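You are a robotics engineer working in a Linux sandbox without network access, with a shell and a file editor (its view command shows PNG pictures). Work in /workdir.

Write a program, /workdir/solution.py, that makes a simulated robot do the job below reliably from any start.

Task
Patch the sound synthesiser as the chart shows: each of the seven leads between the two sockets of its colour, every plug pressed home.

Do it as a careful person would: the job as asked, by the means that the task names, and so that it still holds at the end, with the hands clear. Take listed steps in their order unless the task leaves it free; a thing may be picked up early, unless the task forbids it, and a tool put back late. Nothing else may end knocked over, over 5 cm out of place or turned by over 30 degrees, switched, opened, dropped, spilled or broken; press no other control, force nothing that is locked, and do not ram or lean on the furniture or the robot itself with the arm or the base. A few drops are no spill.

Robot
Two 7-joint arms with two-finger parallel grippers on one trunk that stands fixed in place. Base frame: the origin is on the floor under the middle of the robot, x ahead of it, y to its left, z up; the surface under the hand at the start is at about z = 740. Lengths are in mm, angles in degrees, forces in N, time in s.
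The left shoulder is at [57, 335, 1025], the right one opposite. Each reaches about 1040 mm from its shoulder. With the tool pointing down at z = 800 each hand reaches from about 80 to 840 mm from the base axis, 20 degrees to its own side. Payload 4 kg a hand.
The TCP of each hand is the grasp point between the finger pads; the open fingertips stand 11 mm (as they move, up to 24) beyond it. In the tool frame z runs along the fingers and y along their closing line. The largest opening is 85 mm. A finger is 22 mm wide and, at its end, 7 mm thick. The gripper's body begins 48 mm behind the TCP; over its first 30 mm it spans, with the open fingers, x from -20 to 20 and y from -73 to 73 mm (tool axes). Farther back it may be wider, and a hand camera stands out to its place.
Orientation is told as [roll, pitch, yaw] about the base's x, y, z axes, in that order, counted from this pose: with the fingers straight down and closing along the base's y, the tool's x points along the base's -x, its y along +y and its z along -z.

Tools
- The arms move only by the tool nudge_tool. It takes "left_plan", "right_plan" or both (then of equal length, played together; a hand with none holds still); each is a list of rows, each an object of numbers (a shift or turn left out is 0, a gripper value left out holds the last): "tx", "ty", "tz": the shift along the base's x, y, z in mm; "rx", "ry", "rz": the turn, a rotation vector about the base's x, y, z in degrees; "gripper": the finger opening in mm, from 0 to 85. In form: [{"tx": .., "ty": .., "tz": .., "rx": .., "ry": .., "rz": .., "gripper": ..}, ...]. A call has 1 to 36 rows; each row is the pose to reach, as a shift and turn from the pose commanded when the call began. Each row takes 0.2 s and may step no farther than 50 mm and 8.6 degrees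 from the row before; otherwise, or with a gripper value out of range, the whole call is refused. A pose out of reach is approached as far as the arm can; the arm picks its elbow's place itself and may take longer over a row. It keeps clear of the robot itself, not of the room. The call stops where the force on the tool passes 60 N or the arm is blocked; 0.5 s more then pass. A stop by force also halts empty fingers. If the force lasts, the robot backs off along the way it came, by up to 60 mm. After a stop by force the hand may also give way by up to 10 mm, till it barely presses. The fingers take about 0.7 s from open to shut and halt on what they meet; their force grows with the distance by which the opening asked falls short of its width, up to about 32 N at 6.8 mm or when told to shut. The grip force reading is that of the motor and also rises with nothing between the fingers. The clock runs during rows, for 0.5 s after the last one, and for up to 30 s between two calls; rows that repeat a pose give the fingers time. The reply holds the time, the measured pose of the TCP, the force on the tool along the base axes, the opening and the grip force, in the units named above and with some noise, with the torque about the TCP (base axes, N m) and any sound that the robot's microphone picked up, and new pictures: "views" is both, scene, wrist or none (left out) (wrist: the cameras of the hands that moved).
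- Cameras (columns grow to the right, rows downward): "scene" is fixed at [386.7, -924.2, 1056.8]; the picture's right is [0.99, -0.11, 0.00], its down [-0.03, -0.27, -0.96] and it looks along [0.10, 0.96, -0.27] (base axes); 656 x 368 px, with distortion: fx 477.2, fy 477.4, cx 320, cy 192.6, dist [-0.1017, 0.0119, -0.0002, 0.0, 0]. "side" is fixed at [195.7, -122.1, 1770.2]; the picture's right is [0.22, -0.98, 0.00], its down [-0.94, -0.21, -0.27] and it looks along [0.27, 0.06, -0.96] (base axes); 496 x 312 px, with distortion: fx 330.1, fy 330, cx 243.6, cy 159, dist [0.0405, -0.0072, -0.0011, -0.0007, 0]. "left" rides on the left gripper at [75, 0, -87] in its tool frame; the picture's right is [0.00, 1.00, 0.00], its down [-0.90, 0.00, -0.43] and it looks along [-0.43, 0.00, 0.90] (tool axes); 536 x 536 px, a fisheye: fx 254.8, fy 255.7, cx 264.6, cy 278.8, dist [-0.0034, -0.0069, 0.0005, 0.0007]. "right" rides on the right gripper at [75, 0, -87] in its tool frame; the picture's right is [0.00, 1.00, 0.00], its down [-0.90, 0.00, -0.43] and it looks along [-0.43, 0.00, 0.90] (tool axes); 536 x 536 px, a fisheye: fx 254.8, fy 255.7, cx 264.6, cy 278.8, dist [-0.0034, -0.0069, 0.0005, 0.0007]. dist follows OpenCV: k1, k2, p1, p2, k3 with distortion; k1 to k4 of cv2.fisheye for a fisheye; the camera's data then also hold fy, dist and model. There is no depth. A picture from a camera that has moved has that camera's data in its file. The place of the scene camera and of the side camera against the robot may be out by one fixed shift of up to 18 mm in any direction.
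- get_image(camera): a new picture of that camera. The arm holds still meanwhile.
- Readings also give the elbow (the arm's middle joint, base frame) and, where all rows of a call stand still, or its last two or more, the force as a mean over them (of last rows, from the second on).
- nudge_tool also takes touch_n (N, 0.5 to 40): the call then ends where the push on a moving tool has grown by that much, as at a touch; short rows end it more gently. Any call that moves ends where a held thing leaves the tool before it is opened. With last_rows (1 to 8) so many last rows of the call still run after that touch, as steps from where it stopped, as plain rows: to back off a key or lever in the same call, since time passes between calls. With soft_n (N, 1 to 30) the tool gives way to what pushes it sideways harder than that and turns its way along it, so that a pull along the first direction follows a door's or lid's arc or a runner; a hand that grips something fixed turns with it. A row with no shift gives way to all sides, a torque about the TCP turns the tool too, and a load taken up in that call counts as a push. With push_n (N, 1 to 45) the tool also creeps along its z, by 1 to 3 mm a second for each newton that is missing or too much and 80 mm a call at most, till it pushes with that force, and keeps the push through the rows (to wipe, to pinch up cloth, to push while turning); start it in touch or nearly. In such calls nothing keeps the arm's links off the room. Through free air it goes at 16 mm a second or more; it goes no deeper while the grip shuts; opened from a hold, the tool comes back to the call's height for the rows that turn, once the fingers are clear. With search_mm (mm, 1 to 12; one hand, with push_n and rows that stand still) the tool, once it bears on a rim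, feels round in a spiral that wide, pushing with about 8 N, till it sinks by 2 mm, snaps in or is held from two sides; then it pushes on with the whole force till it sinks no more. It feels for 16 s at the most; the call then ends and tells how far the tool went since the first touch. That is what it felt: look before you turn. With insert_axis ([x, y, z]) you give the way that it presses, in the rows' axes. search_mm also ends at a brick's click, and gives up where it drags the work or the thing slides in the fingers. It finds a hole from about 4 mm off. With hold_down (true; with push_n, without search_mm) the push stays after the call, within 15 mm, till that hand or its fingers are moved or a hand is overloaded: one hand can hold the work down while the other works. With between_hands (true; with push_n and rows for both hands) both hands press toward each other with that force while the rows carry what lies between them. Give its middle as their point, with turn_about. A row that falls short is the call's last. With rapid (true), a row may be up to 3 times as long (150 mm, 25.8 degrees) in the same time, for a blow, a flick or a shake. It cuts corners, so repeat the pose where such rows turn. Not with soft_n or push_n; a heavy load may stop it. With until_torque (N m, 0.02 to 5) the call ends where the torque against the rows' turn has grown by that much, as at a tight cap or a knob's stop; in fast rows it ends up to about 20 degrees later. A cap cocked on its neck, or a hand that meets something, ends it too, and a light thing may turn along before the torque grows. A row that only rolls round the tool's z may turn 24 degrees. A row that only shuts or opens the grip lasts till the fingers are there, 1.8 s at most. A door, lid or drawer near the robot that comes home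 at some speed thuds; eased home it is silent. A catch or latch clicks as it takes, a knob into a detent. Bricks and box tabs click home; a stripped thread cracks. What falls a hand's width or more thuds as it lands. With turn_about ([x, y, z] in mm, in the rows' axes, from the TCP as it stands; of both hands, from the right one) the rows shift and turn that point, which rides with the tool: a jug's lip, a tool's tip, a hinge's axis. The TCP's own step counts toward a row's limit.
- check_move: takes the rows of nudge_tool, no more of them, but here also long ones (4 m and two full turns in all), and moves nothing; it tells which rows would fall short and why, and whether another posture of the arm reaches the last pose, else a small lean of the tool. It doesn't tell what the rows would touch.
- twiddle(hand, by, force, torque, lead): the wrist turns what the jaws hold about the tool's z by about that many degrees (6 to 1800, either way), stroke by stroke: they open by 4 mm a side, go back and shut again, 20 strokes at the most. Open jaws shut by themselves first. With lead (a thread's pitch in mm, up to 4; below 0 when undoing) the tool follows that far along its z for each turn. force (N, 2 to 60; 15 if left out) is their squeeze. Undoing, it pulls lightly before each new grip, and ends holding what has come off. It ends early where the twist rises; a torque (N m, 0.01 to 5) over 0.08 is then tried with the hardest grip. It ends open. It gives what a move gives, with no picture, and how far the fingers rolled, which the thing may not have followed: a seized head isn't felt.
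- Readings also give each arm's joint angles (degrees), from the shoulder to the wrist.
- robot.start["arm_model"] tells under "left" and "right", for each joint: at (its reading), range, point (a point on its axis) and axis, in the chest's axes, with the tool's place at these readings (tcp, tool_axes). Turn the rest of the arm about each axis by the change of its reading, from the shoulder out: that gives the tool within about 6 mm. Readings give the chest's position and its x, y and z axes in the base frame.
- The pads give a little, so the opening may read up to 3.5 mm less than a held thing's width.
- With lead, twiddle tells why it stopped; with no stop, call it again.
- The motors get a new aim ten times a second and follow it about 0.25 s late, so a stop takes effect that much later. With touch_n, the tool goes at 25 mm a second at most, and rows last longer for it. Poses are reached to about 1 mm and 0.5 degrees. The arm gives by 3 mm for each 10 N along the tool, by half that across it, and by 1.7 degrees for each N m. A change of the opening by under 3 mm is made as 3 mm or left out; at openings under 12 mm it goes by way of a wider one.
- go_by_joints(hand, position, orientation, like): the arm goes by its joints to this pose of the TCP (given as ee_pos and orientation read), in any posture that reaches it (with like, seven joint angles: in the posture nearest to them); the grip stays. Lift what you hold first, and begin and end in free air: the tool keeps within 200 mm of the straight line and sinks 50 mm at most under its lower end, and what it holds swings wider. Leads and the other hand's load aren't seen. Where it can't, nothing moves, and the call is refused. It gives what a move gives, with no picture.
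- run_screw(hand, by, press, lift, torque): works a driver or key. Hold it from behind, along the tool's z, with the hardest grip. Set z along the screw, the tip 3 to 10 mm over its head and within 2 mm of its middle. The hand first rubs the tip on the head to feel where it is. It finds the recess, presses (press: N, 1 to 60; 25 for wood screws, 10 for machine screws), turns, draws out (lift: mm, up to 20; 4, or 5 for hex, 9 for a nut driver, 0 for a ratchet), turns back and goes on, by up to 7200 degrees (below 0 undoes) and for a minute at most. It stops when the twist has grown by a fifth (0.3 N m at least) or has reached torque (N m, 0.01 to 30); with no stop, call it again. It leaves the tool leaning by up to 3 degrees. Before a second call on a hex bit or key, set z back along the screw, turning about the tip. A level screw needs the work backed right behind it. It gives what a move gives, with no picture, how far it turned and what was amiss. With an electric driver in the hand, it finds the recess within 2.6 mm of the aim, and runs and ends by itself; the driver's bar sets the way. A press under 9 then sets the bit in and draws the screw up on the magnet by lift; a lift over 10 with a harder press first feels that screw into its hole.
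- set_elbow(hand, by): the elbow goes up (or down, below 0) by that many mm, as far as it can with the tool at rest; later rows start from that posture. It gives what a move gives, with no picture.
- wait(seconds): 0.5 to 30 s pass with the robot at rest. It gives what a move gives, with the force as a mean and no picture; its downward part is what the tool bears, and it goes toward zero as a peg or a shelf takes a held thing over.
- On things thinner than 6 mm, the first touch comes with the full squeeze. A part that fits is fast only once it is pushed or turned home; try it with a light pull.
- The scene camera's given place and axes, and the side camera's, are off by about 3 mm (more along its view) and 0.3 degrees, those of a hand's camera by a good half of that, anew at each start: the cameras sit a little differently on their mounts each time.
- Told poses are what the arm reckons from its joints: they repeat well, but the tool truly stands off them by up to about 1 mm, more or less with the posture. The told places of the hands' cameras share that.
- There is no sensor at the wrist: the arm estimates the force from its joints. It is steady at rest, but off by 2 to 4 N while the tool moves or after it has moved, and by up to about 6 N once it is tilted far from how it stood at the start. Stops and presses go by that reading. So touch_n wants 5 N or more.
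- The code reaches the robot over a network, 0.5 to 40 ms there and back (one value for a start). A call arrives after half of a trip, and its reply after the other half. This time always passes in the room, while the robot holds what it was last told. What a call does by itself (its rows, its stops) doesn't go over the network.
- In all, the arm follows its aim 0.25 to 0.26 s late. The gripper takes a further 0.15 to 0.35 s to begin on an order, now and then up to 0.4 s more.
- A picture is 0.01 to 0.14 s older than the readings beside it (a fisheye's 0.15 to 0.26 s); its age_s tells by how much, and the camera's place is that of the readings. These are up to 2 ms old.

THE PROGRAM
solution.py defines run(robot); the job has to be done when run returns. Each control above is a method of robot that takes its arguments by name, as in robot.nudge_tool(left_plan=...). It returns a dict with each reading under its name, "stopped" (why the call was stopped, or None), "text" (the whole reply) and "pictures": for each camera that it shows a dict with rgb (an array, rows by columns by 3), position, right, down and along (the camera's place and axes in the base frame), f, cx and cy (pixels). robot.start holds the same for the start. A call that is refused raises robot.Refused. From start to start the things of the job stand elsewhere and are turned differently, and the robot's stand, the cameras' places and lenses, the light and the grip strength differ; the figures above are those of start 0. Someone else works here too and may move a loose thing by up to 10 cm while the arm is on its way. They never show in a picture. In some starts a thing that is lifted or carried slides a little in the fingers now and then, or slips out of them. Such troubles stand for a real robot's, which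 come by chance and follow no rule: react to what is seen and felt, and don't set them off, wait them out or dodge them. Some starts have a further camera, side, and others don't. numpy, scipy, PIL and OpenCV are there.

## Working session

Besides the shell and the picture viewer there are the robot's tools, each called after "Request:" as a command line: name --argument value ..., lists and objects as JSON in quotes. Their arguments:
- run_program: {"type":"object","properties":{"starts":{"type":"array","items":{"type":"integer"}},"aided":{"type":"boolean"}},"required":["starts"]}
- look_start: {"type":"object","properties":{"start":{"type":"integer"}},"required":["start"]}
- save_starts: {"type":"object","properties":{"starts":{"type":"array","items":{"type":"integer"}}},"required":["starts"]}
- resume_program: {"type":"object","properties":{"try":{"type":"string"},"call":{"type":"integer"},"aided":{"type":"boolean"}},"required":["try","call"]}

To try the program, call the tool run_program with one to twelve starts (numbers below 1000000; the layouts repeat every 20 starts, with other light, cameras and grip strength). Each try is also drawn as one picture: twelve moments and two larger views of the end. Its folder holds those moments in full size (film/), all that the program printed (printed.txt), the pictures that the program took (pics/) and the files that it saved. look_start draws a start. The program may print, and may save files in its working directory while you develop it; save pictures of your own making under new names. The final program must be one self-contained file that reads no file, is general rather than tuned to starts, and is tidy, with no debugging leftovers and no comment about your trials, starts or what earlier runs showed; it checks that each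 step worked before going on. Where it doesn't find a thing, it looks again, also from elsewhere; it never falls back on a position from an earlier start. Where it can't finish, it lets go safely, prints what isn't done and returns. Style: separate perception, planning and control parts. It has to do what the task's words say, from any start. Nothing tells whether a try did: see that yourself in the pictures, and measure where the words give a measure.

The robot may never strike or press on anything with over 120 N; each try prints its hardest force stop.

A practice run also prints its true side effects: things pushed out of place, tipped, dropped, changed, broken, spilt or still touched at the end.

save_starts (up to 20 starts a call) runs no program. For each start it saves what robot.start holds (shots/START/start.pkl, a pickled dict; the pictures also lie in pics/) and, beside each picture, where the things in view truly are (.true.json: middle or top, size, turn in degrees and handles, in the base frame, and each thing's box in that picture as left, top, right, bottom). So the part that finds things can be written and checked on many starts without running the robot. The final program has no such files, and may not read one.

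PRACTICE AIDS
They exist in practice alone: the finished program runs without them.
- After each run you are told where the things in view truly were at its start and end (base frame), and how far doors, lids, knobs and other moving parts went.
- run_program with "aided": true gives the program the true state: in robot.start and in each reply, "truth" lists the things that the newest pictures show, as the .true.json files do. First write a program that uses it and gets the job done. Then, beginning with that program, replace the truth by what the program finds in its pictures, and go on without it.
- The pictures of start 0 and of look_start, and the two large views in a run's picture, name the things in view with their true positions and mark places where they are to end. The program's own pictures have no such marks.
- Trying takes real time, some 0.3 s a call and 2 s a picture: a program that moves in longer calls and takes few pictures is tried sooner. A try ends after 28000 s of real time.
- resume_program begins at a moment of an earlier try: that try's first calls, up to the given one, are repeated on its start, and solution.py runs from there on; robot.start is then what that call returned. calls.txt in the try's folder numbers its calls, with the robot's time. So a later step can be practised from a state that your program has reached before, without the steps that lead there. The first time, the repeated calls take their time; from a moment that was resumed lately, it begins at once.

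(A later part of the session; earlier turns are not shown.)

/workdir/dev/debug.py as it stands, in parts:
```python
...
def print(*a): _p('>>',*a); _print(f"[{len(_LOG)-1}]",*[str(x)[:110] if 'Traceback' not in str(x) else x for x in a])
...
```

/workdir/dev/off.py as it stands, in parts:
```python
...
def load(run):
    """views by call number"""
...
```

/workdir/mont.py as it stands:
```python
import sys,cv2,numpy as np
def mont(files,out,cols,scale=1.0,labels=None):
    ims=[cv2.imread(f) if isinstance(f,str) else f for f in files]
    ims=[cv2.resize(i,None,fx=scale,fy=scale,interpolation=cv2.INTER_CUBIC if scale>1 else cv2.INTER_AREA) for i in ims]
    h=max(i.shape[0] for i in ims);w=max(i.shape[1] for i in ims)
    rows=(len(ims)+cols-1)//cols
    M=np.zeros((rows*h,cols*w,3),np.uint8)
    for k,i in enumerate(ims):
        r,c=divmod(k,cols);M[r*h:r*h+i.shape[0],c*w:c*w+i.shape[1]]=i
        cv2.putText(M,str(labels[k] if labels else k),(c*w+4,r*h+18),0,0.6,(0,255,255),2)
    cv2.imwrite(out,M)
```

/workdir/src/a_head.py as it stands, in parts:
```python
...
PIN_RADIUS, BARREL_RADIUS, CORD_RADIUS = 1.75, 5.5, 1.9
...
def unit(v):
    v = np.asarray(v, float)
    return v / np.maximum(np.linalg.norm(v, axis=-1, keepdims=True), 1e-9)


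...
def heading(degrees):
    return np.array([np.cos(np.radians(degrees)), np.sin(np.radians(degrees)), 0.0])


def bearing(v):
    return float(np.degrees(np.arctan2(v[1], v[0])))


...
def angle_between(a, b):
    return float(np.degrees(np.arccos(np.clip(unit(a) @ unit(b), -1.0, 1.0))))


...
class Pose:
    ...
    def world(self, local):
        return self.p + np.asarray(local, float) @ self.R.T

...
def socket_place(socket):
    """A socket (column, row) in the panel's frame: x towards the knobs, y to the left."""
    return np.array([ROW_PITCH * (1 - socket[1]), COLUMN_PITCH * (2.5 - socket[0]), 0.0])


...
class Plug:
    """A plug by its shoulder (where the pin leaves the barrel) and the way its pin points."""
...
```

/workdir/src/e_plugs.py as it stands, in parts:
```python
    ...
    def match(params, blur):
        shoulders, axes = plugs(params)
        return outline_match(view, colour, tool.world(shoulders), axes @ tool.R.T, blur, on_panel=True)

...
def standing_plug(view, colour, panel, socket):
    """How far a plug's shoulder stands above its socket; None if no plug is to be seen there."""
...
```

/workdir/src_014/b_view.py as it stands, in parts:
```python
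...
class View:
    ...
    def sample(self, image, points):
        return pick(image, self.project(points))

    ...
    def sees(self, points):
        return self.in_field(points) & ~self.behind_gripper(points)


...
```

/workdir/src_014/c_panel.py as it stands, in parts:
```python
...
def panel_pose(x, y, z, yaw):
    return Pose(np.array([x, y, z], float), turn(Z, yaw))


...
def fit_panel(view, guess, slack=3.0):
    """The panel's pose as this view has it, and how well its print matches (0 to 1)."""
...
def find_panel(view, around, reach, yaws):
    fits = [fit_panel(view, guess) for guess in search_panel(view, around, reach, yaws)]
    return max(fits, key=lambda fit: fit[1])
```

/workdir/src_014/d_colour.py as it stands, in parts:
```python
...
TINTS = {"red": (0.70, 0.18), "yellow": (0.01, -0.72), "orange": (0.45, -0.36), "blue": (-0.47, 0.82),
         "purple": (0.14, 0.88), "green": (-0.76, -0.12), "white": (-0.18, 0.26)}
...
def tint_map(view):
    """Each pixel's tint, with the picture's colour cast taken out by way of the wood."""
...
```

View /workdir/v/a.png

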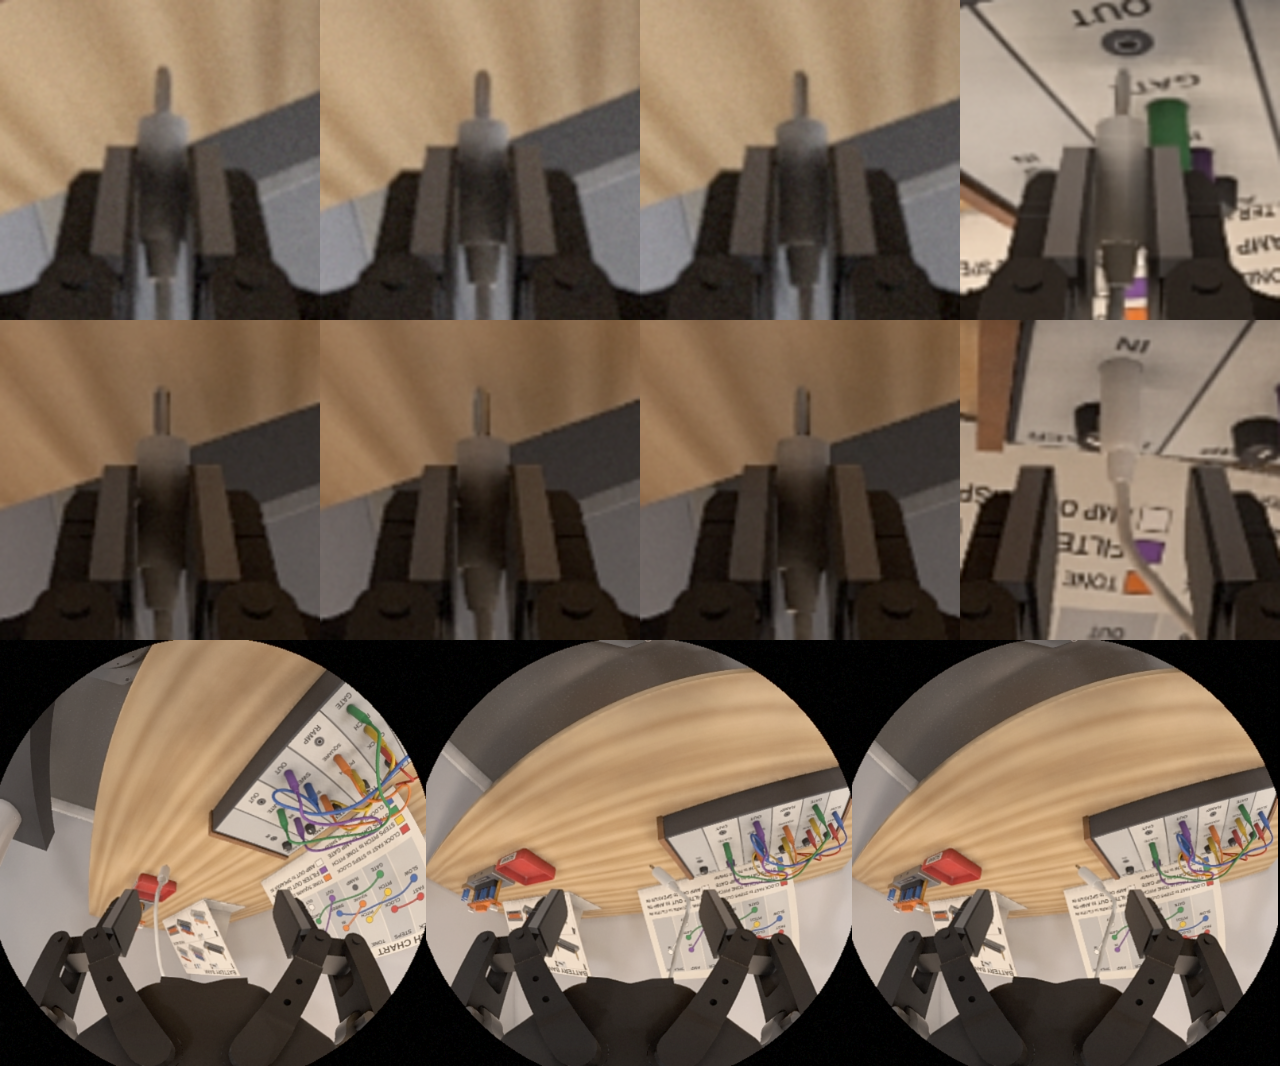

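```bash
cd /workdir && cat > dev/sets.py <<'EOF'
exec(open('/workdir/dev/off.py').read())
import re,ast
LAY=json.load(open('/workdir/dev/layouts.json'))
def vec(s): return np.array([float(x) for x in re.findall(r'-?[\d.]+',s)])
def sets(runs):
    held=[];stand=[]
    for run in runs:
        log,view=load(run); L=open(f'/workdir/runs/{run}/trace.txt').read().split('\n'); P=panel_pose(*LAY[str(int(run.split('start')[1])%20)]['panel']); c=None; seen=set(); insp=False
        for l in L:
            if (m:=re.match(r'\[\d+\|\d+\] (plug_in|hand_over) (\w+)',l)): c=m[2]
            if (m:=re.match(r'\[(\d+)\|\d+\] +held_plug ([\d.]+) (\[.*?\]) ([\d.]+) -> (\[.*?\]) ([\d.]+)',l)):
                a=np.radians(float(m[4])); held.append((run,int(m[1]),c,Plug(vec(m[3]),np.array([np.sin(a),0,np.cos(a)])),vec(m[5]),view))
            if (m:=re.match(r'\[(\d+)\|\d+\] +standing_plug (\w+) (\(.*?\)) h (\S+)',l)):
                i=int(m[1]); s=ast.literal_eval(m[3]); two=log[i-1][0]=='get_image'
                for j in ([i-1,i] if two else [i]):
                    if (j,s) in seen: continue
                    seen.add((j,s)); stand.append((run,j,m[2],s,two,P,view))
    return held,stand
_PF={}
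def pfit(run,j,v,P):
    if (run,j) not in _PF:
        p,q=fit_panel(v,P)
        if q<.6: p,q=find_panel(v,P.p,120,bearing(P.R[:,0])+np.arange(-10,10.1,2.5))
        _PF[run,j]=p
    return _PF[run,j]
def trueh(v,c,mouth):
    t=[x for x in v.truth or [] if x['name']==c+' plug' and np.linalg.norm(np.array(x['centre'][:2])-mouth[:2])<8]
    return t[0]['centre'][2]-795 if t else None
EOF
cat > /tmp/s.py <<'EOF'
exec(open('/workdir/dev/sets.py').read())
import collections
def ring(view,colour,mouth):
    sight = mouth - view.position
    way = unit(sight * [1.0, 1.0, 0.0])
    grey = view.rgb.max(axis=2)
    steps = np.arange(-BARREL_RADIUS, BARREL_RADIUS, 0.25)
    strip = mouth + steps[:, None, None] * way + np.arange(-2.0, 2.1)[:, None] * np.cross(Z, way)
    around = np.percentile(view.sample(grey, mouth + 10.0 * np.array([heading(degrees) for degrees in range(0, 360, 20)])),60)
    px=view.sample(view.rgb,strip).mean(axis=1)
    dark = np.clip((0.58 - px.max(axis=1) / around) / 0.12, 0.0, 1.0)
    t=view.sample(tint_map(view),strip).mean(axis=1)
    plain=np.clip((0.5-np.linalg.norm(t-TINTS['white'],axis=1))/0.15,0,1)
    return float(min(0.25 * (dark*plain).sum() / np.tan(np.radians(angle_between(sight, -Z))), 6.0))
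held,stand=sets(['016_start0','016_start5','016_start7','016_start12'])
R=collections.defaultdict(list)
for run,j,c,s,two,P,view in stand:
    v=view(j); p=pfit(run,j,v,P); m=p.world(socket_place(s)); th=trueh(v,c,m)
    if not v.sees(m): continue
    o=standing_plug(v,c,p,s) if c!='white' else None
    R[two,th].append(f"{c[0]}{ring(v,c,m):.1f}/{'-' if o is None else o:}")
for k in sorted(R,key=str): print(k,' '.join(R[k]))
EOF
python3 /tmp/s.py
```

```text
(False, 0.0) r0.1/0.5 r0.4/0.5 y0.1/0.5 y0.3/0.5 o0.0/1.0 o0.3/1.0 b0.5/0.5 b0.6/0.5 g0.0/0.0 g0.9/0.5 r0.0/0.5 r0.0/0.0 y0.0/0.5 y0.0/0.5 o0.0/0.5 b0.2/0.0 b0.0/0.0 g0.5/0.5 g0.4/0.0 r0.0/- r0.0/- y0.0/- y0.0/1.0 o0.0/0.5 b0.2/0.5 g0.3/- g0.4/-0.5 r0.0/1.0 r0.0/0.5 y0.0/0.5 y0.0/0.0 o0.0/1.0 o0.0/0.5 b0.4/0.0 b0.3/0.5 g0.6/0.5 g0.4/0.0 r0.0/0.5 r0.2/1.0 y0.0/0.5 y0.1/0.5 o0.0/1.0 b0.9/0.0 b0.8/0.0 g0.7/0.0 g0.7/0.5
(False, 1.0) b0.2/0.0
(False, 3.0) o1.6/0.0 o2.0/0.0 o0.0/0.0 o0.0/2.5 o0.0/4.0 o0.1/2.5 o0.3/3.5
(False, 4.0) r3.6/4.5 o4.1/5.0
(False, 5.0) r3.9/4.5 r4.2/4.0 o4.1/4.5 b3.6/3.5
(False, 6.0) y5.4/4.5
(False, 7.0) y6.0/5.5 g6.0/6.5
(False, None) p4.3/4.5 p0.9/0.0 p0.7/0.5 w0.1/- w0.0/- p0.5/0.5 p3.9/4.0 p0.0/-0.5 w0.0/- w0.0/- p0.0/- p0.1/0.0 w0.0/- p0.7/0.5 p0.4/-0.5 w0.0/- w0.0/- p4.3/4.0 p0.5/0.0 p0.1/0.0 w0.0/- w4.0/- w0.0/-
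(True, 0.0) r0.3/0.0 r0.3/1.0 r0.0/2.5 r0.0/1.5 y0.0/1.0 y0.0/1.0 y0.1/-1.0 y0.0/1.0 o0.0/1.5 o0.0/0.5 o0.9/-1.0 o0.1/1.5 b1.2/0.0 b0.8/-1.0 b0.3/0.5 b1.9/0.0 g0.0/6.0 g2.1/0.0 g2.3/0.5 g1.4/0.5 r0.0/1.0 r0.0/0.5 r0.0/3.0 r0.0/- r0.0/0.5 r0.0/0.0 r0.0/3.0 r0.0/1.0 y0.0/0.5 y0.0/- y0.0/1.0 y0.0/1.5 o0.0/1.5 o0.0/0.5 b1.6/0.5 b1.3/0.0 b1.2/0.5 b1.3/1.0 g3.4/1.0 g1.3/0.0 g1.6/0.0 g0.9/0.5
(True, 3.0) o2.0/0.0 o0.0/2.5
(True, None) p0.0/1.5 p1.2/0.5 p3.8/4.5 p1.1/0.5 w3.5/- w0.0/- w0.0/- w0.0/- p1.3/0.5 p1.2/1.0 p2.2/1.0 p1.3/0.0 w0.0/- w0.0/- w0.0/- w0.0/-
```

```bash
cd /workdir && ls && wc -l src/*.py && cat src/a_head.py src/b_view.py
```

```text
dev
lg.py
mk.sh
mont.py
pics
pv.py
runs
sh.py
shots
solution.py
src
src_014
start0
t.py
t2.py
v
  132 src/a_head.py
  151 src/b_view.py
  104 src/c_panel.py
   98 src/d_colour.py
  228 src/e_plugs.py
  434 src/f_plan.py
  132 src/g_control.py
  400 src/h_job.py
 1679 total
"""Patch a desktop synthesiser as its chart shows.

One hand lifts a lead by a plug, the other takes the plug that hangs from it, and each hand
presses its plug into the socket that the chart names. Lengths are in mm, angles in degrees.

Parts: geometry, perception, planning, control, and the job itself.
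"""
import contextlib
import itertools
from dataclasses import dataclass, field

import cv2
import numpy as np
from scipy import ndimage, optimize
from scipy.spatial.transform import Rotation

# ======================================================================================
# Geometry
# ======================================================================================

X, Y, Z = np.eye(3)
TOOL_DOWN = np.diag([-1.0, 1.0, -1.0])
HANDS = ("left", "right")
SIDE = {"left": 1.0, "right": -1.0}
OTHER = {"left": "right", "right": "left"}

TABLE_Z = 740.0
PANEL_HEIGHT = 45.0
COLUMN_PITCH, ROW_PITCH = 54.0, 34.0
SOCKETS = [(c, r) for c, rows in enumerate((2, 3, 3, 3, 3, 1)) for r in range(rows)]
CASE_FRONT, CASE_BACK, CASE_HALF_WIDTH = -62.0, 100.0, 175.0

PIN, BARREL, RELIEF = 14.0, 26.0, 8.0
PIN_RADIUS, BARREL_RADIUS, CORD_RADIUS = 1.75, 5.5, 1.9
CORD_LENGTH = 300.0

FINGER_TIP, FINGER_HALF_WIDTH = 24.0, 11.0
CAMERA_IN_TOOL = np.array([75.0, 0.0, -87.0])


def unit(v):
    v = np.asarray(v, float)
    return v / np.maximum(np.linalg.norm(v, axis=-1, keepdims=True), 1e-9)


def turn(axis, degrees):
    return Rotation.from_rotvec(unit(axis) * np.radians(degrees)).as_matrix()


def heading(degrees):
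    return np.array([np.cos(np.radians(degrees)), np.sin(np.radians(degrees)), 0.0])


def bearing(v):
    return float(np.degrees(np.arctan2(v[1], v[0])))


def wrap(degrees):
    return (degrees + 180.0) % 360.0 - 180.0


def angle_between(a, b):
    return float(np.degrees(np.arccos(np.clip(unit(a) @ unit(b), -1.0, 1.0))))


def attitude(yaw, pitch):
    """Tool axes: pitch below 0 points the fingers along the yaw, with the camera underneath."""
    return turn(Z, yaw) @ turn(Y, pitch) @ TOOL_DOWN


@dataclass
class Pose:
    p: np.ndarray
    R: np.ndarray

    def world(self, local):
        return self.p + np.asarray(local, float) @ self.R.T

    def local(self, world):
        return (np.asarray(world, float) - self.p) @ self.R

    def shifted(self, by):
        return Pose(self.p + np.asarray(by, float), self.R)

    def backed(self, distance):
        return self.shifted(-distance * self.R[:, 2])

    def blend(self, other, share):
        spin = Rotation.from_matrix(other.R @ self.R.T).as_rotvec()
        return Pose(self.p + share * (other.p - self.p),
                    Rotation.from_rotvec(share * spin).as_matrix() @ self.R)

    def gap(self, other):
        """Distance and angle to another pose."""
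        return (float(np.linalg.norm(other.p - self.p)),
                float(np.degrees(Rotation.from_matrix(other.R @ self.R.T).magnitude())))


def placing(local, world, R):
    """The tool pose with axes R that puts a point of the tool on a point of the room."""
    return Pose(np.asarray(world, float) - R @ np.asarray(local, float), R)


def socket_place(socket):
    """A socket (column, row) in the panel's frame: x towards the knobs, y to the left."""
    return np.array([ROW_PITCH * (1 - socket[1]), COLUMN_PITCH * (2.5 - socket[0]), 0.0])


@dataclass
class Plug:
    """A plug by its shoulder (where the pin leaves the barrel) and the way its pin points."""
    shoulder: np.ndarray
    axis: np.ndarray
    score: float = 0.0

    def at(self, behind):
        return self.shoulder - behind * self.axis

    @property
    def tip(self):
        return self.at(-PIN)

    @property
    def middle(self):
        return self.at(BARREL / 2)

    def seen_from(self, pose):
        return Plug(pose.local(self.shoulder), self.axis @ pose.R, self.score)

    def carried_by(self, pose):
        return Plug(pose.world(self.shoulder), pose.R @ self.axis, self.score)


# ======================================================================================
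# Perception: cameras
# ======================================================================================

FIELD_OF_VIEW = 58.0


class View:
    """A picture from a hand's fisheye camera, with the pose of the tool that carried it."""

    def __init__(self, picture, tool, opening, mount=CAMERA_IN_TOOL):
        self.rgb = np.asarray(picture["rgb"], np.float32)
        self.tool, self.opening = tool, opening
        self.position = tool.world(mount)
        u, _, vt = np.linalg.svd(np.array([picture["right"], picture["down"], picture["along"]], float))
        self.axes = u @ vt
        self.focal = np.array([picture["f"], picture.get("fy", picture["f"])], float)
        self.centre = np.array([picture["cx"], picture["cy"]], float)
        self.dist = np.asarray(picture.get("dist", np.zeros(4)), float)
        self.log = np.log(cv2.GaussianBlur(self.rgb, (0, 0), 0.6) + 6.0)
        self.light = self.log.mean(axis=2)
        self.maps = {}

    def _bend(self, angle):
        k, a = self.dist, angle * angle
        return 1 + a * (k[0] + a * (k[1] + a * (k[2] + a * k[3])))

    def project(self, points):
        q = (np.asarray(points, float) - self.position) @ self.axes.T
        radius = np.maximum(np.hypot(q[..., 0], q[..., 1]), 1e-9)
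        angle = np.minimum(np.arctan2(radius, q[..., 2]), 1.5)
        return q[..., :2] * (angle * self._bend(angle) / radius)[..., None] * self.focal + self.centre

    def ray(self, pixels):
        flat = (np.asarray(pixels, float) - self.centre) / self.focal
        bent = np.maximum(np.linalg.norm(flat, axis=-1), 1e-9)
        angle = bent
        for _ in range(5):
            angle = bent / self._bend(angle)
        q = np.concatenate([flat * (np.sin(angle) / bent)[..., None], np.cos(angle)[..., None]], axis=-1)
        return q @ self.axes

    def on_level(self, pixels, z):
        ray = self.ray(pixels)
        return self.position + ray * ((z - self.position[2]) / np.minimum(ray[..., 2], -1e-3))[..., None]

    def sample(self, image, points):
        return pick(image, self.project(points))

    def in_field(self, points):
        return unit(np.asarray(points, float) - self.position) @ self.axes[2] > np.cos(np.radians(FIELD_OF_VIEW))

    def behind_gripper(self, points):
        """Whether the line of sight to each point runs into the camera's own gripper."""
        eye = self.tool.local(self.position)
        way = self.tool.local(points) - eye
        half = self.opening / 2
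        tip = finger_tip(self.opening)
        hidden = np.zeros(way.shape[:-1], bool)
        for x in (19.0, 11.0, 0.0, -11.0):
            share = (x - eye[0]) / np.minimum(way[..., 0], -1e-6)
            y, z = np.abs(eye[1] + share * way[..., 1]), eye[2] + share * way[..., 2]
            pad = (z < tip + 1) & (y > half - 0.5) & (y < half + 10 + 0.12 * (tip - z)) & (x < 12)
            links = (z < tip - 34) & (y > np.interp(z, [-50, tip - 40], [3, half - 1])) \
                & (y < np.interp(z, [-70, tip - 34], [80, half + 30]))
            hidden |= (share < 1) & (pad | links | ((z < -44) & (y < 80)))
        return hidden

    def sees(self, points):
        return self.in_field(points) & ~self.behind_gripper(points)


def finger_tip(opening):
    """How far the fingertips stand beyond the TCP."""
    return float(np.interp(opening, [0, 12, 25, 40, 55, 70, 85], [24.0, 24.0, 23.5, 22.0, 19.6, 16.0, 11.0]))


def pick(image, pixels):
    """Bilinear samples of an image at pixel positions of any shape."""
    flat = np.asarray(pixels, np.float32).reshape(-1, 2)
    count, width = len(flat), 4096
    padded = np.zeros((-(-count // width) * width, 2), np.float32) if count > width else flat
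    if count > width:
        padded[:count] = flat
    grid = padded.reshape(-1, min(width, len(padded)), 2)
    values = cv2.remap(image, grid, None, cv2.INTER_LINEAR, borderMode=cv2.BORDER_REPLICATE)
    return values.reshape((-1,) + image.shape[2:])[:count].reshape(np.shape(pixels)[:-1] + image.shape[2:])


def level_grid(centre, half_x, half_y, step, z):
    """Points of a level rectangle; rows run along x and columns along y."""
    xs = centre[0] + np.arange(-half_x, half_x + step / 2, step)
    ys = centre[1] + np.arange(-half_y, half_y + step / 2, step)
    gx, gy = np.meshgrid(xs, ys, indexing="ij")
    return np.stack([gx, gy, np.full_like(gx, z)], axis=-1)


def climb(score, start, steps, rounds=4, shrink=0.5):
    """Maximise a score that takes many parameter rows at once, by a shrinking pattern search."""
    best, steps = np.array(start, float), np.array(steps, float)
    if len(best) <= 4:
        pattern = np.array(list(itertools.product((0, -1, 1), repeat=len(best))), float)
    else:
        every = np.array(list(itertools.product((0, -1, 1), repeat=len(best))), float)
        pattern = every[np.abs(every).sum(axis=1) <= 3]
    value = 0.0
    for _ in range(rounds):
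        for _ in range(12):
            trials = best + pattern * steps
            values = score(trials)
            winner = int(np.argmax(values))
            best, value = trials[winner], float(values[winner])
            if winner == 0:
                break
        steps = steps * shrink
    return best, value


PAD_OUTLINE = np.array([[9.0, 50.76, 1.0], [9.0, 50.76, 10.8], [9.0, 42.5, 10.8],
                        [-10.33, 42.5, 10.7], [-10.33, 42.5, -12.0]])


def camera_mount(views):
    """Where the camera truly sits on its gripper, from the outline of the wide open fingertips."""
    shares = np.linspace(0.2, 0.8, 7)[:, None]
    points, ahead = [], []
    for a, b in zip(PAD_OUTLINE[:-1], PAD_OUTLINE[1:]):
        points.append(a + shares * (b - a))
        ahead.append(points[-1] + unit(b - a))
    mirror = np.array([1.0, -1.0, 1.0])
    points, ahead = np.vstack(points), np.vstack(ahead)
    points, ahead = np.vstack([points, points * mirror]), np.vstack([ahead, ahead * mirror])
    outward = np.repeat([1.0, -1.0], len(points) // 2)[:, None]

    def contrast(offsets):
        total = np.zeros(len(offsets))
        for view in views:
            here = view.project(view.tool.world(points - offsets[:, None]))
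            along = unit(view.project(view.tool.world(ahead - offsets[:, None])) - here)
            normal = outward * np.stack([-along[..., 1], along[..., 0]], axis=-1)
            grey = view.rgb.mean(axis=2)
            outside, inside = pick(grey, here + 0.9 * normal), pick(grey, here - 0.9 * normal)
            level = pick(grey, here + 3.0 * normal) + 10.0
            total += np.clip((outside - inside) / np.maximum(level, outside + 10.0), -0.1, 0.6).mean(axis=1)
        return total / len(views) - 0.0002 * (offsets ** 2).sum(axis=1)

    coarse = np.array(list(itertools.product(*[np.arange(-span, span + 0.1, 0.8) for span in (4.8, 4.8, 8.0)])))
    offset, _ = climb(contrast, coarse[np.argmax(contrast(coarse))], [0.4] * 3)
    return views[0].tool.local(views[0].position) + offset
```

```bash
cd /workdir && cat src/c_panel.py src/d_colour.py
```

```text
# ======================================================================================
# Perception: the panel
# ======================================================================================

def _panel_marks():
    """Dark points of the panel's print, each with two light points beside it."""
    dark, beside = [], []
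    for socket in SOCKETS:
        for degrees in range(0, 360, 30):
            way = heading(degrees)
            dark.append(socket_place(socket) + 4.7 * way)
            beside.append([socket_place(socket) + 7.3 * way] * 2)
    for y in COLUMN_PITCH * np.arange(-2, 3):
        for x in np.arange(-52.0, 60.0, 6.0):
            dark.append([x, y, 0.0])
            beside.append([[x, y - 2.4, 0.0], [x, y + 2.4, 0.0]])
    return np.array(dark), np.array(beside)


PANEL_DARK, PANEL_BESIDE = _panel_marks()


def panel_pose(x, y, z, yaw):
    return Pose(np.array([x, y, z], float), turn(Z, yaw))


def _panel_template(step):
    """The panel's dark print as seen from above, with a margin."""
    grid = level_grid((0.0, 0.0), 66.0, 168.0, 0.5, 0.0)
    dark = np.zeros(grid.shape[:2], np.float32)
    for socket in SOCKETS:
        dark[np.linalg.norm(grid - socket_place(socket), axis=-1) < 6.0] = 1.0
    for y in COLUMN_PITCH * np.arange(-2, 3):
        dark[(np.abs(grid[..., 1] - y) < 1.0) & (grid[..., 0] > -60.0)] = 1.0
    for column in range(6):
        knob = socket_place((column, 1)) + 64.0 * X
        dark[np.linalg.norm(grid - knob, axis=-1) < 9.0] = 1.0
    dark[(np.abs(grid[..., 1]) > 161.0) | ((grid[..., 0] < -58.5) & (grid[..., 0] > -62.0))] = 1.0
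    size = (int(168.0 / step) * 2 + 1, int(66.0 / step) * 2 + 1)
    return _band(-cv2.resize(dark, size, interpolation=cv2.INTER_AREA), step)


def _band(image, step):
    return cv2.GaussianBlur(image, (0, 0), 2.2 / step) - cv2.GaussianBlur(image, (0, 0), 8.0 / step)


def search_panel(view, around, reach, yaws):
    """Likely poses of the panel within reach of a point, the best match first."""
    step = 2.0
    template = _panel_template(step)
    grid = level_grid((0.0, 0.0), reach + 66.0, reach + 168.0, step, 0.0)
    found = []
    for yaw in yaws:
        frame = panel_pose(around[0], around[1], TABLE_Z + PANEL_HEIGHT, yaw)
        points = frame.world(grid)
        seen = cv2.erode(view.sees(points).astype(np.uint8), np.ones((5, 5), np.uint8))
        image = np.clip(_band(view.sample(view.light, points), step), -0.3, 0.2) * seen
        match = cv2.matchTemplate(image, template, cv2.TM_CCORR)
        energy = cv2.matchTemplate(image ** 2, np.ones_like(template), cv2.TM_CCORR)
        match /= np.sqrt((energy + 0.001 * template.size) * (template ** 2).sum())
        i, j = np.unravel_index(np.argmax(match), match.shape)
        found.append((float(match[i, j]), Pose(frame.world([i * step - reach, j * step - reach, 0.0]), frame.R)))
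    return [pose for _, pose in sorted(found, key=lambda item: -item[0])[:3]]


def _print_contrast(view, params, dark, beside):
    """For rows of (x, y, z, yaw): how much darker each printed mark is than what lies beside it."""
    cos, sin = np.cos(np.radians(params[:, 3:])), np.sin(np.radians(params[:, 3:]))

    def light(marks):
        points = np.stack([params[:, :1] + cos * marks[:, 0] - sin * marks[:, 1],
                           params[:, 1:2] + sin * marks[:, 0] + cos * marks[:, 1],
                           params[:, 2:3] + marks[:, 2]], axis=-1)
        return view.sample(view.light, points)

    return np.tanh((0.5 * (light(beside[:, 0]) + light(beside[:, 1])) - light(dark)) / 0.7)


def fit_panel(view, guess, slack=3.0):
    """The panel's pose as this view has it, and how well its print matches (0 to 1)."""
    points = guess.world(PANEL_DARK)
    sight = points - view.position
    pixels_per_mm = view.focal[0] * np.abs(unit(sight)[:, 2]) / np.linalg.norm(sight, axis=1)
    usable = view.sees(points) & (pixels_per_mm > 0.3)
    if usable.sum() < 40:
        return guess, 0.0
    dark, beside = PANEL_DARK[usable], PANEL_BESIDE[usable]

    def score(params):
        return _print_contrast(view, params, dark, beside).mean(axis=1)

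    start = np.r_[guess.p, bearing(guess.R[:, 0])]
    shifts = np.arange(-slack, slack + 0.1, 1.0)
    trials = start + np.array(list(itertools.product(shifts, shifts, (-1.5, 0, 1.5), (-0.7, 0, 0.7))))
    best, _ = climb(score, trials[np.argmax(score(trials))], [0.8, 0.8, 0.6, 0.4], rounds=5, shrink=0.6)
    matched = _print_contrast(view, best[None], dark, beside)[0]
    return panel_pose(*best), float((matched > 0.12).mean())


def find_panel(view, around, reach, yaws):
    fits = [fit_panel(view, guess) for guess in search_panel(view, around, reach, yaws)]
    return max(fits, key=lambda fit: fit[1])



# ======================================================================================
# Perception: colours
# ======================================================================================

# Tints are (log red - log green, log blue - log green), counted from the table's wood.
WOOD_TINT = np.array([0.255, -0.335], np.float32)
TINTS = {"red": (0.70, 0.18), "yellow": (0.01, -0.72), "orange": (0.45, -0.36), "blue": (-0.47, 0.82),
         "purple": (0.14, 0.88), "green": (-0.76, -0.12), "white": (-0.18, 0.26)}
BACKGROUND_TINTS = [(0.0, 0.0), (0.08, -0.08)]


def tint_map(view):
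    """Each pixel's tint, with the picture's colour cast taken out by way of the wood."""
    if "tint" not in view.maps:
        tint = view.log[..., ::2] - view.log[..., 1:2]
        lit = tint[::3, ::3][view.light[::3, ::3] > np.log(45.0)]
        wood = WOOD_TINT
        for _ in range(6):
            near = lit[np.linalg.norm(lit - wood, axis=1) < 0.13]
            wood = near.mean(axis=0) if len(near) > 300 else wood
        view.maps["tint"] = tint - wood
    return view.maps["tint"]


def likeness(view, colour):
    """From 0 to 1 for each pixel: how much more it looks like this colour than like any other."""
    if colour not in view.maps:
        tint, own = tint_map(view), np.array(TINTS[colour], np.float32)
        rivals = np.array(BACKGROUND_TINTS + [t for name, t in TINTS.items() if name != colour], np.float32)
        ways = (own - rivals) / ((own - rivals) ** 2).sum(axis=1, keepdims=True)
        margin = (tint @ ways.T - (ways * (own + rivals) / 2).sum(axis=1)).min(axis=2)
        result = np.clip(0.5 + 1.5 * margin, 0.0, 1.0)
        if colour == "white":
            usual = np.percentile(view.light[100:-100:3, 100:-100:3], 70)
            result *= np.clip(1.0 + (view.light - usual + 0.45) / 0.35, 0.0, 1.0)
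        view.maps[colour] = result.astype(np.float32)
    return view.maps[colour]


def woodenness(view, points):
    """The share of these points that show bare wood."""
    return float((np.linalg.norm(view.sample(tint_map(view), points), axis=-1) < 0.17).mean())


# ======================================================================================
# Perception: the chart
# ======================================================================================

CHART_HALF_WIDTH, CHART_LENGTH, CHART_LEAN = 215.0, 300.0, 27.0
CHART_DOTS = np.array([[63.6 * (column - 2.5), 201.0 - 40.0 * row, 0.0] for column, row in SOCKETS])


def chart_pose(x, y, z, yaw, lean):
    """The chart's frame: from the middle of its lower edge, x to the right and y up its face."""
    up = np.sin(np.radians(lean)) * heading(yaw) + np.cos(np.radians(lean)) * Z
    right = heading(yaw - 90.0)
    return Pose(np.array([x, y, z], float), np.c_[right, up, np.cross(right, up)])


def find_chart(view, panel):
    """The pose of the chart behind the panel, from the grid of dots in its diagram."""
    paper = np.log(cv2.medianBlur(view.rgb.astype(np.uint8), 21) + np.float32(6.0))
    spots = cv2.erode(np.tanh(np.linalg.norm(view.log - paper, axis=2) / 0.6), np.ones((4, 4), np.uint8))
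    spots = cv2.GaussianBlur(spots, (0, 0), 1.6) - cv2.GaussianBlur(spots, (0, 0), 6.0)

    def score(params):
        return np.array([view.sample(spots, chart_pose(*row).world(CHART_DOTS)).mean() for row in params])

    feet = panel.world(level_grid((200.0, 0.0), 140.0, 240.0, 4.0, -PANEL_HEIGHT)).reshape(-1, 3)
    starts = []
    for yaw in bearing(panel.R[:, 0]) + np.arange(-45.0, 46.0, 3.0):
        dots = chart_pose(0.0, 0.0, 0.0, yaw, CHART_LEAN).world(CHART_DOTS)
        values = view.sample(spots, feet[:, None] + dots).mean(axis=1)
        starts.append((values.max(), np.r_[feet[np.argmax(values)], yaw, CHART_LEAN]))
    starts.sort(key=lambda start: -start[0])
    fits = [climb(score, start, [2.0, 2.0, 1.0, 1.0, 0.3], rounds=2) for _, start in starts[:3]]
    return chart_pose(*max(fits, key=lambda fit: fit[1])[0])


def read_chart(view, chart):
    """The two sockets that the chart gives each colour, or None if it doesn't read clearly."""
    dots = chart.world(CHART_DOTS)
    if not view.sees(dots).all():
        return None
    ring = np.array([heading(degrees) for degrees in range(0, 360, 30)])
    inside = chart.world(CHART_DOTS[:, None] + 3.0 * ring)
    tints = np.median(view.sample(tint_map(view), inside), axis=1)
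    lighter = np.median(view.sample(view.light, inside), axis=1) \
        - np.median(view.sample(view.light, chart.world(CHART_DOTS[:, None] + 15.0 * ring)), axis=1)
    names = [name for name in TINTS for _ in range(2)]
    costs = np.linalg.norm(tints[:, None] - np.array([TINTS[name] for name in names]), axis=2)
    costs[:, [name == "white" for name in names]] += 3.0 * np.maximum(0.05 - lighter, 0.0)[:, None]
    rows, columns = optimize.linear_sum_assignment(costs)
    if any(costs[row, column] > min(0.55, costs[row].min() + 0.05) for row, column in zip(rows, columns)):
        return None
    return {name: [SOCKETS[row] for row, column in zip(rows, columns) if names[column] == name] for name in TINTS}
```

```bash
cd /workdir && cat src/e_plugs.py
```

```text
# ======================================================================================
# Perception: plugs
# ======================================================================================

LYING_MATCH, GLIMPSE_MATCH, HANGING_MATCH, HELD_MATCH, SEATED_MATCH = 0.77, 0.58, 0.68, 0.45, 0.62
FLANKS = np.array([(behind, radius, side) for side in (-1.0, 1.0) for behind, radius in
                   [(t, BARREL_RADIUS) for t in (1.5, 6.0, 10.5, 15.0, 19.5, 23.5)] + [(29.0, 3.5), (33.0, 2.6)]])
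RIM_ANGLES = np.radians([38.0, 58.0, 122.0, 142.0])
STEP_ANGLES = np.radians([28.0, 152.0])
OUTLINE_WEIGHTS = unit(np.r_[np.ones(len(FLANKS)), np.full(len(RIM_ANGLES), 1.5), np.ones(len(STEP_ANGLES))] ** 0.5) ** 2


def outline_match(view, colour, shoulders, axes, blur=1.2, on_panel=False):
    """How well plugs at these places (one a row) match the picture; about 1 for a clear match.

    Against the panel a white plug has no colour of its own, and goes by its edges alone.
    """
    sight = shoulders - BARREL / 2 * axes - view.position
    reach = np.linalg.norm(sight, axis=1, keepdims=True)
    sight = sight / reach
    across = unit(np.cross(axes, sight))
    lengthwise = np.cross(sight, across)
    depthwise = np.cross(across, axes) * np.where((axes * sight).sum(axis=1, keepdims=True) > 0, -1.0, 1.0)
    shoulders, axes, across, lengthwise, depthwise = (v[:, None] for v in (shoulders, axes, across, lengthwise, depthwise))
    gap = (blur * reach / view.focal[0])[:, None]

    def rim(angles, way):
        return BARREL_RADIUS * (np.cos(angles)[:, None] * across + way * np.sin(angles)[:, None] * depthwise)

    behind, radius, side = (FLANKS[:, k, None] for k in range(3))
    edges = np.concatenate([shoulders - behind * axes + radius * side * across,
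                            shoulders + rim(RIM_ANGLES, 1.0),
                            shoulders - (BARREL - 0.5) * axes + rim(STEP_ANGLES, -1.0)], axis=1)
    outward = np.concatenate([side * across,
                              np.repeat(lengthwise, len(RIM_ANGLES), axis=1),
                              unit(np.sign(np.cos(STEP_ANGLES))[:, None] * across - lengthwise)], axis=1)
    inner, outer = view.project(edges - gap * outward), view.project(edges + gap * outward)
    contrast = np.linalg.norm(pick(view.log, inner) - pick(view.log, outer), axis=-1)
    if on_panel and colour == "white":
        return 1.5 * (contrast / (contrast + 0.4)) @ OUTLINE_WEIGHTS

    like = likeness(view, colour)
    coloured = pick(like, inner) - pick(like, outer)
    filled = view.sample(like, shoulders - np.array([[3.0], [9.0], [15.0], [21.0], [28.0], [35.0]]) * axes)
    pin = shoulders + np.array([[5.0], [8.0], [11.0]]) * axes
    metal = view.sample(view.log, pin)
    pin_shows = np.minimum(*[np.linalg.norm(metal - view.sample(view.log, pin + s * (PIN_RADIUS + 1.5 * gap) * across), axis=-1)
                             for s in (-1.0, 1.0)])
    beside_pin = view.sample(like, np.concatenate([pin + s * 4.0 * across for s in (-1.0, 1.0)], axis=1))
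    return ((0.45 * coloured + 0.3 * np.tanh(contrast / 0.6)) @ OUTLINE_WEIGHTS + 0.3 * filled.mean(axis=1)
            + 0.08 * np.tanh(pin_shows / 0.4).mean(axis=1) - 0.15 * beside_pin.mean(axis=1))


def blobs(view, colour, points, size, count):
    """Indices into a grid of points where the colour is thickest, the thickest first."""
    like = view.sample(likeness(view, colour), points) * view.sees(points)
    thick = cv2.GaussianBlur(like, (0, 0), 0.6 * size) - cv2.GaussianBlur(like, (0, 0), 2.2 * size)
    peaks = np.argwhere((thick == ndimage.maximum_filter(thick, int(3 * size) | 1)) & (thick > 0.1))
    return [tuple(index) for index in peaks[np.argsort(-thick[tuple(peaks.T)])][:count]]


def _lying(params):
    """Shoulders and axes of plugs on the table, for rows of (x, y, yaw) of the barrel's middle."""
    yaw = np.radians(params[:, 2])
    axes = np.stack([np.cos(yaw), np.sin(yaw), np.zeros_like(yaw)], axis=1)
    middles = np.c_[params[:, :2], np.full(len(params), TABLE_Z + BARREL_RADIUS)]
    return middles + BARREL / 2 * axes, axes


def lying_plugs(view, colour, around, reach, least=LYING_MATCH):
    """Plugs of a colour that lie on the table near a point, the clearest first."""
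    step = 2.0
    grid = level_grid(around, reach, reach, step, TABLE_Z + BARREL_RADIUS)
    nudges = np.array([(along * heading(yaw)[0], along * heading(yaw)[1], yaw)
                       for yaw in range(0, 360, 12) for along in (-6, -3, 0, 3, 6, 9)], float)
    found = []
    for index in blobs(view, colour, grid, BARREL_RADIUS / step, 14):
        trials = np.r_[grid[index][:2], 0.0] + nudges
        rough = outline_match(view, colour, *_lying(trials), blur=2.0)
        fits = []
        for half in (trials[:, 2] < 180, trials[:, 2] >= 180):
            start = trials[half][np.argmax(rough[half])]
            fits.append(climb(lambda params: outline_match(view, colour, *_lying(params)), start, [1.5, 1.5, 5.0], rounds=3))
        best, score = max(fits, key=lambda fit: fit[1])
        shoulders, axes = _lying(best[None])
        plug = Plug(shoulders[0], axes[0], score)
        sideways = 12.0 * np.cross(Z, plug.axis)
        flanks = np.array([plug.at(behind) for behind in np.linspace(-10.0, 36.0, 12)])
        if score > least and woodenness(view, np.array([flanks + sideways, flanks - sideways])) > 0.3:
            found.append(plug)
    found.sort(key=lambda plug: -plug.score)
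    return [plug for k, plug in enumerate(found)
            if all(np.linalg.norm(plug.middle - better.middle) > 10.0 for better in found[:k])]


def clutter_beside(view, colour, plug):
    """How much of other leads lies where the fingers would come down on a lying plug."""
    sideways = np.cross(Z, plug.axis)
    points = np.array([plug.at(behind) + offset * sideways - 3.0 * Z
                       for behind in np.arange(0.0, 27.0, 2.0) for offset in np.arange(-18.0, 18.1, 2.0)])
    others = np.max([view.sample(likeness(view, name), points) for name in TINTS if name != colour], axis=0)
    return float((others > 0.5).mean())


def _hanging(params):
    """Shoulders and axes of hanging plugs, for rows of the barrel's middle and two leans."""
    axes = unit(np.c_[np.tan(np.radians(params[:, 3:5])), -np.ones(len(params))])
    return params[:, :3] + BARREL / 2 * axes, axes


def _fit_hanging(views, colour, start, doubt):
    def score(params, blur):
        return np.mean([outline_match(view, colour, *_hanging(params), blur) for view in views], axis=0) - doubt(params)

    leans = np.array([(0, 0, 0, a, b) for a in range(-45, 46, 9) for b in range(-45, 46, 9)], float)
    best = np.array(start, float)
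    for _ in range(2):
        trials = np.vstack([best, best * [1, 1, 1, 0, 0] + leans])
        best, _ = climb(lambda params: score(params, 2.2), trials[np.argmax(score(trials, 2.2))], [3.0, 3.0, 3.0, 6.0, 6.0], rounds=2)
    best, value = climb(lambda params: score(params, 1.2), best, [1.0, 1.0, 1.0, 2.5, 2.5], rounds=3)
    shoulders, axes = _hanging(best[None])
    return Plug(shoulders[0], axes[0], value)


def hanging_plug(views, colour, spot):
    """The plug that hangs near a spot, as all these views have it; None if there is none.

    A single view tells little of the depth, so there the expected height counts for much.
    """
    alone = len(views) == 1

    def doubt(params):
        off = params[:, :3] - spot
        stray = 1e-4 * np.maximum(np.hypot(off[:, 0], off[:, 1]) - 60.0, 0.0) ** 2 + 2e-4 * np.maximum(np.abs(off[:, 2]) - 30.0, 0.0) ** 2
        return stray + (1.0 if alone else 0.01) * (2e-5 * (params[:, 3:] ** 2).sum(axis=1) + 4e-4 * off[:, 2] ** 2)

    view, step = views[-1], 2.0
    sight = unit(spot - view.position)
    across = unit(np.cross(sight, Z))
    flat = level_grid((0.0, 0.0), 120.0, 90.0, step, 0.0)
    screen = spot + flat[..., :1] * across + flat[..., 1:2] * np.cross(across, sight)
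    offsets = np.array([(depth, rise, lean) for depth in np.arange(-100.0, 101.0, 4.0)
                        for rise in (-9, -6, -3, 0, 3, 6) for lean in range(-36, 37, 12)], float)
    starts = []
    for index in blobs(view, colour, screen, BARREL_RADIUS / step, 16):
        middles = screen[index] + offsets[:, :1] * unit(screen[index] - view.position) + offsets[:, 1:2] * Z
        trials = np.c_[middles, offsets[:, 2:] * across[:2]]
        trials = trials[doubt(trials) <= max(doubt(trials).min(), 0.25)]
        values = np.mean([outline_match(v, colour, *_hanging(trials), 2.0) for v in views], axis=0) - doubt(trials)
        starts.append((values.max(), trials[np.argmax(values)]))
    starts.sort(key=lambda start: -start[0])
    best = max((_fit_hanging(views, colour, start, doubt) for _, start in starts[:3]), key=lambda plug: plug.score, default=None)
    return best if best and best.score > (GLIMPSE_MATCH if alone else HANGING_MATCH) else None


def swing(views, colour, plug):
    """How far a plug that hangs about there has moved between two pictures from one place."""
    shifts = np.array(list(itertools.product(np.arange(-12.0, 12.1, 1.0), np.arange(-6.0, 6.1, 1.0))))
    sight = unit(plug.middle - views[0].position)
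    across = unit(np.cross(sight, Z))
    plane = np.array([across, np.cross(across, sight)])
    places = []
    for view in views:
        def score(params):
            return outline_match(view, colour, plug.shoulder + params @ plane, np.tile(plug.axis, (len(params), 1)))

        values = score(shifts)
        weights = np.exp((values - values.max()) / 0.03)
        places.append(weights @ shifts / weights.sum())
    return float(np.linalg.norm(places[0] - places[1]))


def held_plug(view, colour, guess):
    """A held plug's place in the tool's frame, as the hand's own camera has it.

    The pads keep the plug in the tool's middle plane, and the camera lies in that plane too:
    it tells how far the plug has slid, and by foreshortening how it has turned, but no depth.
    """
    tool = view.tool

    def plugs(params):
        slant = np.radians(grip_slant(guess) + params[:, 1])
        axes = np.stack([np.sin(slant), np.zeros_like(slant), np.cos(slant)], axis=1)
        return guess.middle * [1.0, 0.0, 1.0] + (params[:, :1] + BARREL / 2) * axes + params[:, 2:] * Y, axes

    def match(params, blur):
        shoulders, axes = plugs(params)
        return outline_match(view, colour, tool.world(shoulders), axes @ tool.R.T, blur, on_panel=True)

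    def score(params, blur):
        return match(params, blur) - (params ** 2) @ [0.0004, 0.004, 0.01]

    trials = np.array(list(itertools.product(range(-12, 13), range(-12, 13, 4), [0])), float)
    best, _ = climb(lambda params: score(params, 1.2), trials[np.argmax(score(trials, 1.8))], [0.8, 2.0, 0.4])
    shoulders, axes = plugs(best[None])
    return Plug(shoulders[0], axes[0], float(match(best[None], 1.2)[0]))


def grip_slant(plug):
    """The angle from the tool's z to a held plug's pin, towards the camera."""
    return float(np.degrees(np.arctan2(plug.axis[0], plug.axis[2])))


def _height_by_ring(view, mouth):
    """How high a white plug stands, by how much of its socket's dark ring shows in front of it."""
    sight = mouth - view.position
    way = unit(sight * [1.0, 1.0, 0.0])
    grey = view.rgb.mean(axis=2)
    steps = np.arange(-BARREL_RADIUS, BARREL_RADIUS, 0.25)
    strip = mouth + steps[:, None, None] * way + np.arange(-2.0, 2.1)[:, None] * np.cross(Z, way)
    around = np.median(view.sample(grey, mouth + 10.0 * np.array([heading(degrees) for degrees in range(0, 360, 20)])))
    dark = np.clip((0.58 - view.sample(grey, strip).mean(axis=1) / around) / 0.12, 0.0, 1.0)
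    return float(min(0.25 * dark.sum() / np.tan(np.radians(angle_between(sight, -Z))), 6.0))


def standing_plug(view, colour, panel, socket):
    """How far a plug's shoulder stands above its socket; None if no plug is to be seen there."""
    mouth = panel.world(socket_place(socket))
    if not view.sees(mouth):
        return None
    if colour == "white":
        return _height_by_ring(view, mouth)
    rows = np.array(list(itertools.product(np.arange(-1.0, 13.0, 0.5), (-3, 0, 3), (-3, 0, 3))), float)
    axes = unit(np.c_[np.tan(np.radians(rows[:, 1:])), -np.ones(len(rows))])
    values = outline_match(view, colour, mouth - rows[:, :1] * axes, axes)
    return float(rows[np.argmax(values), 0]) if values.max() > SEATED_MATCH else None
```

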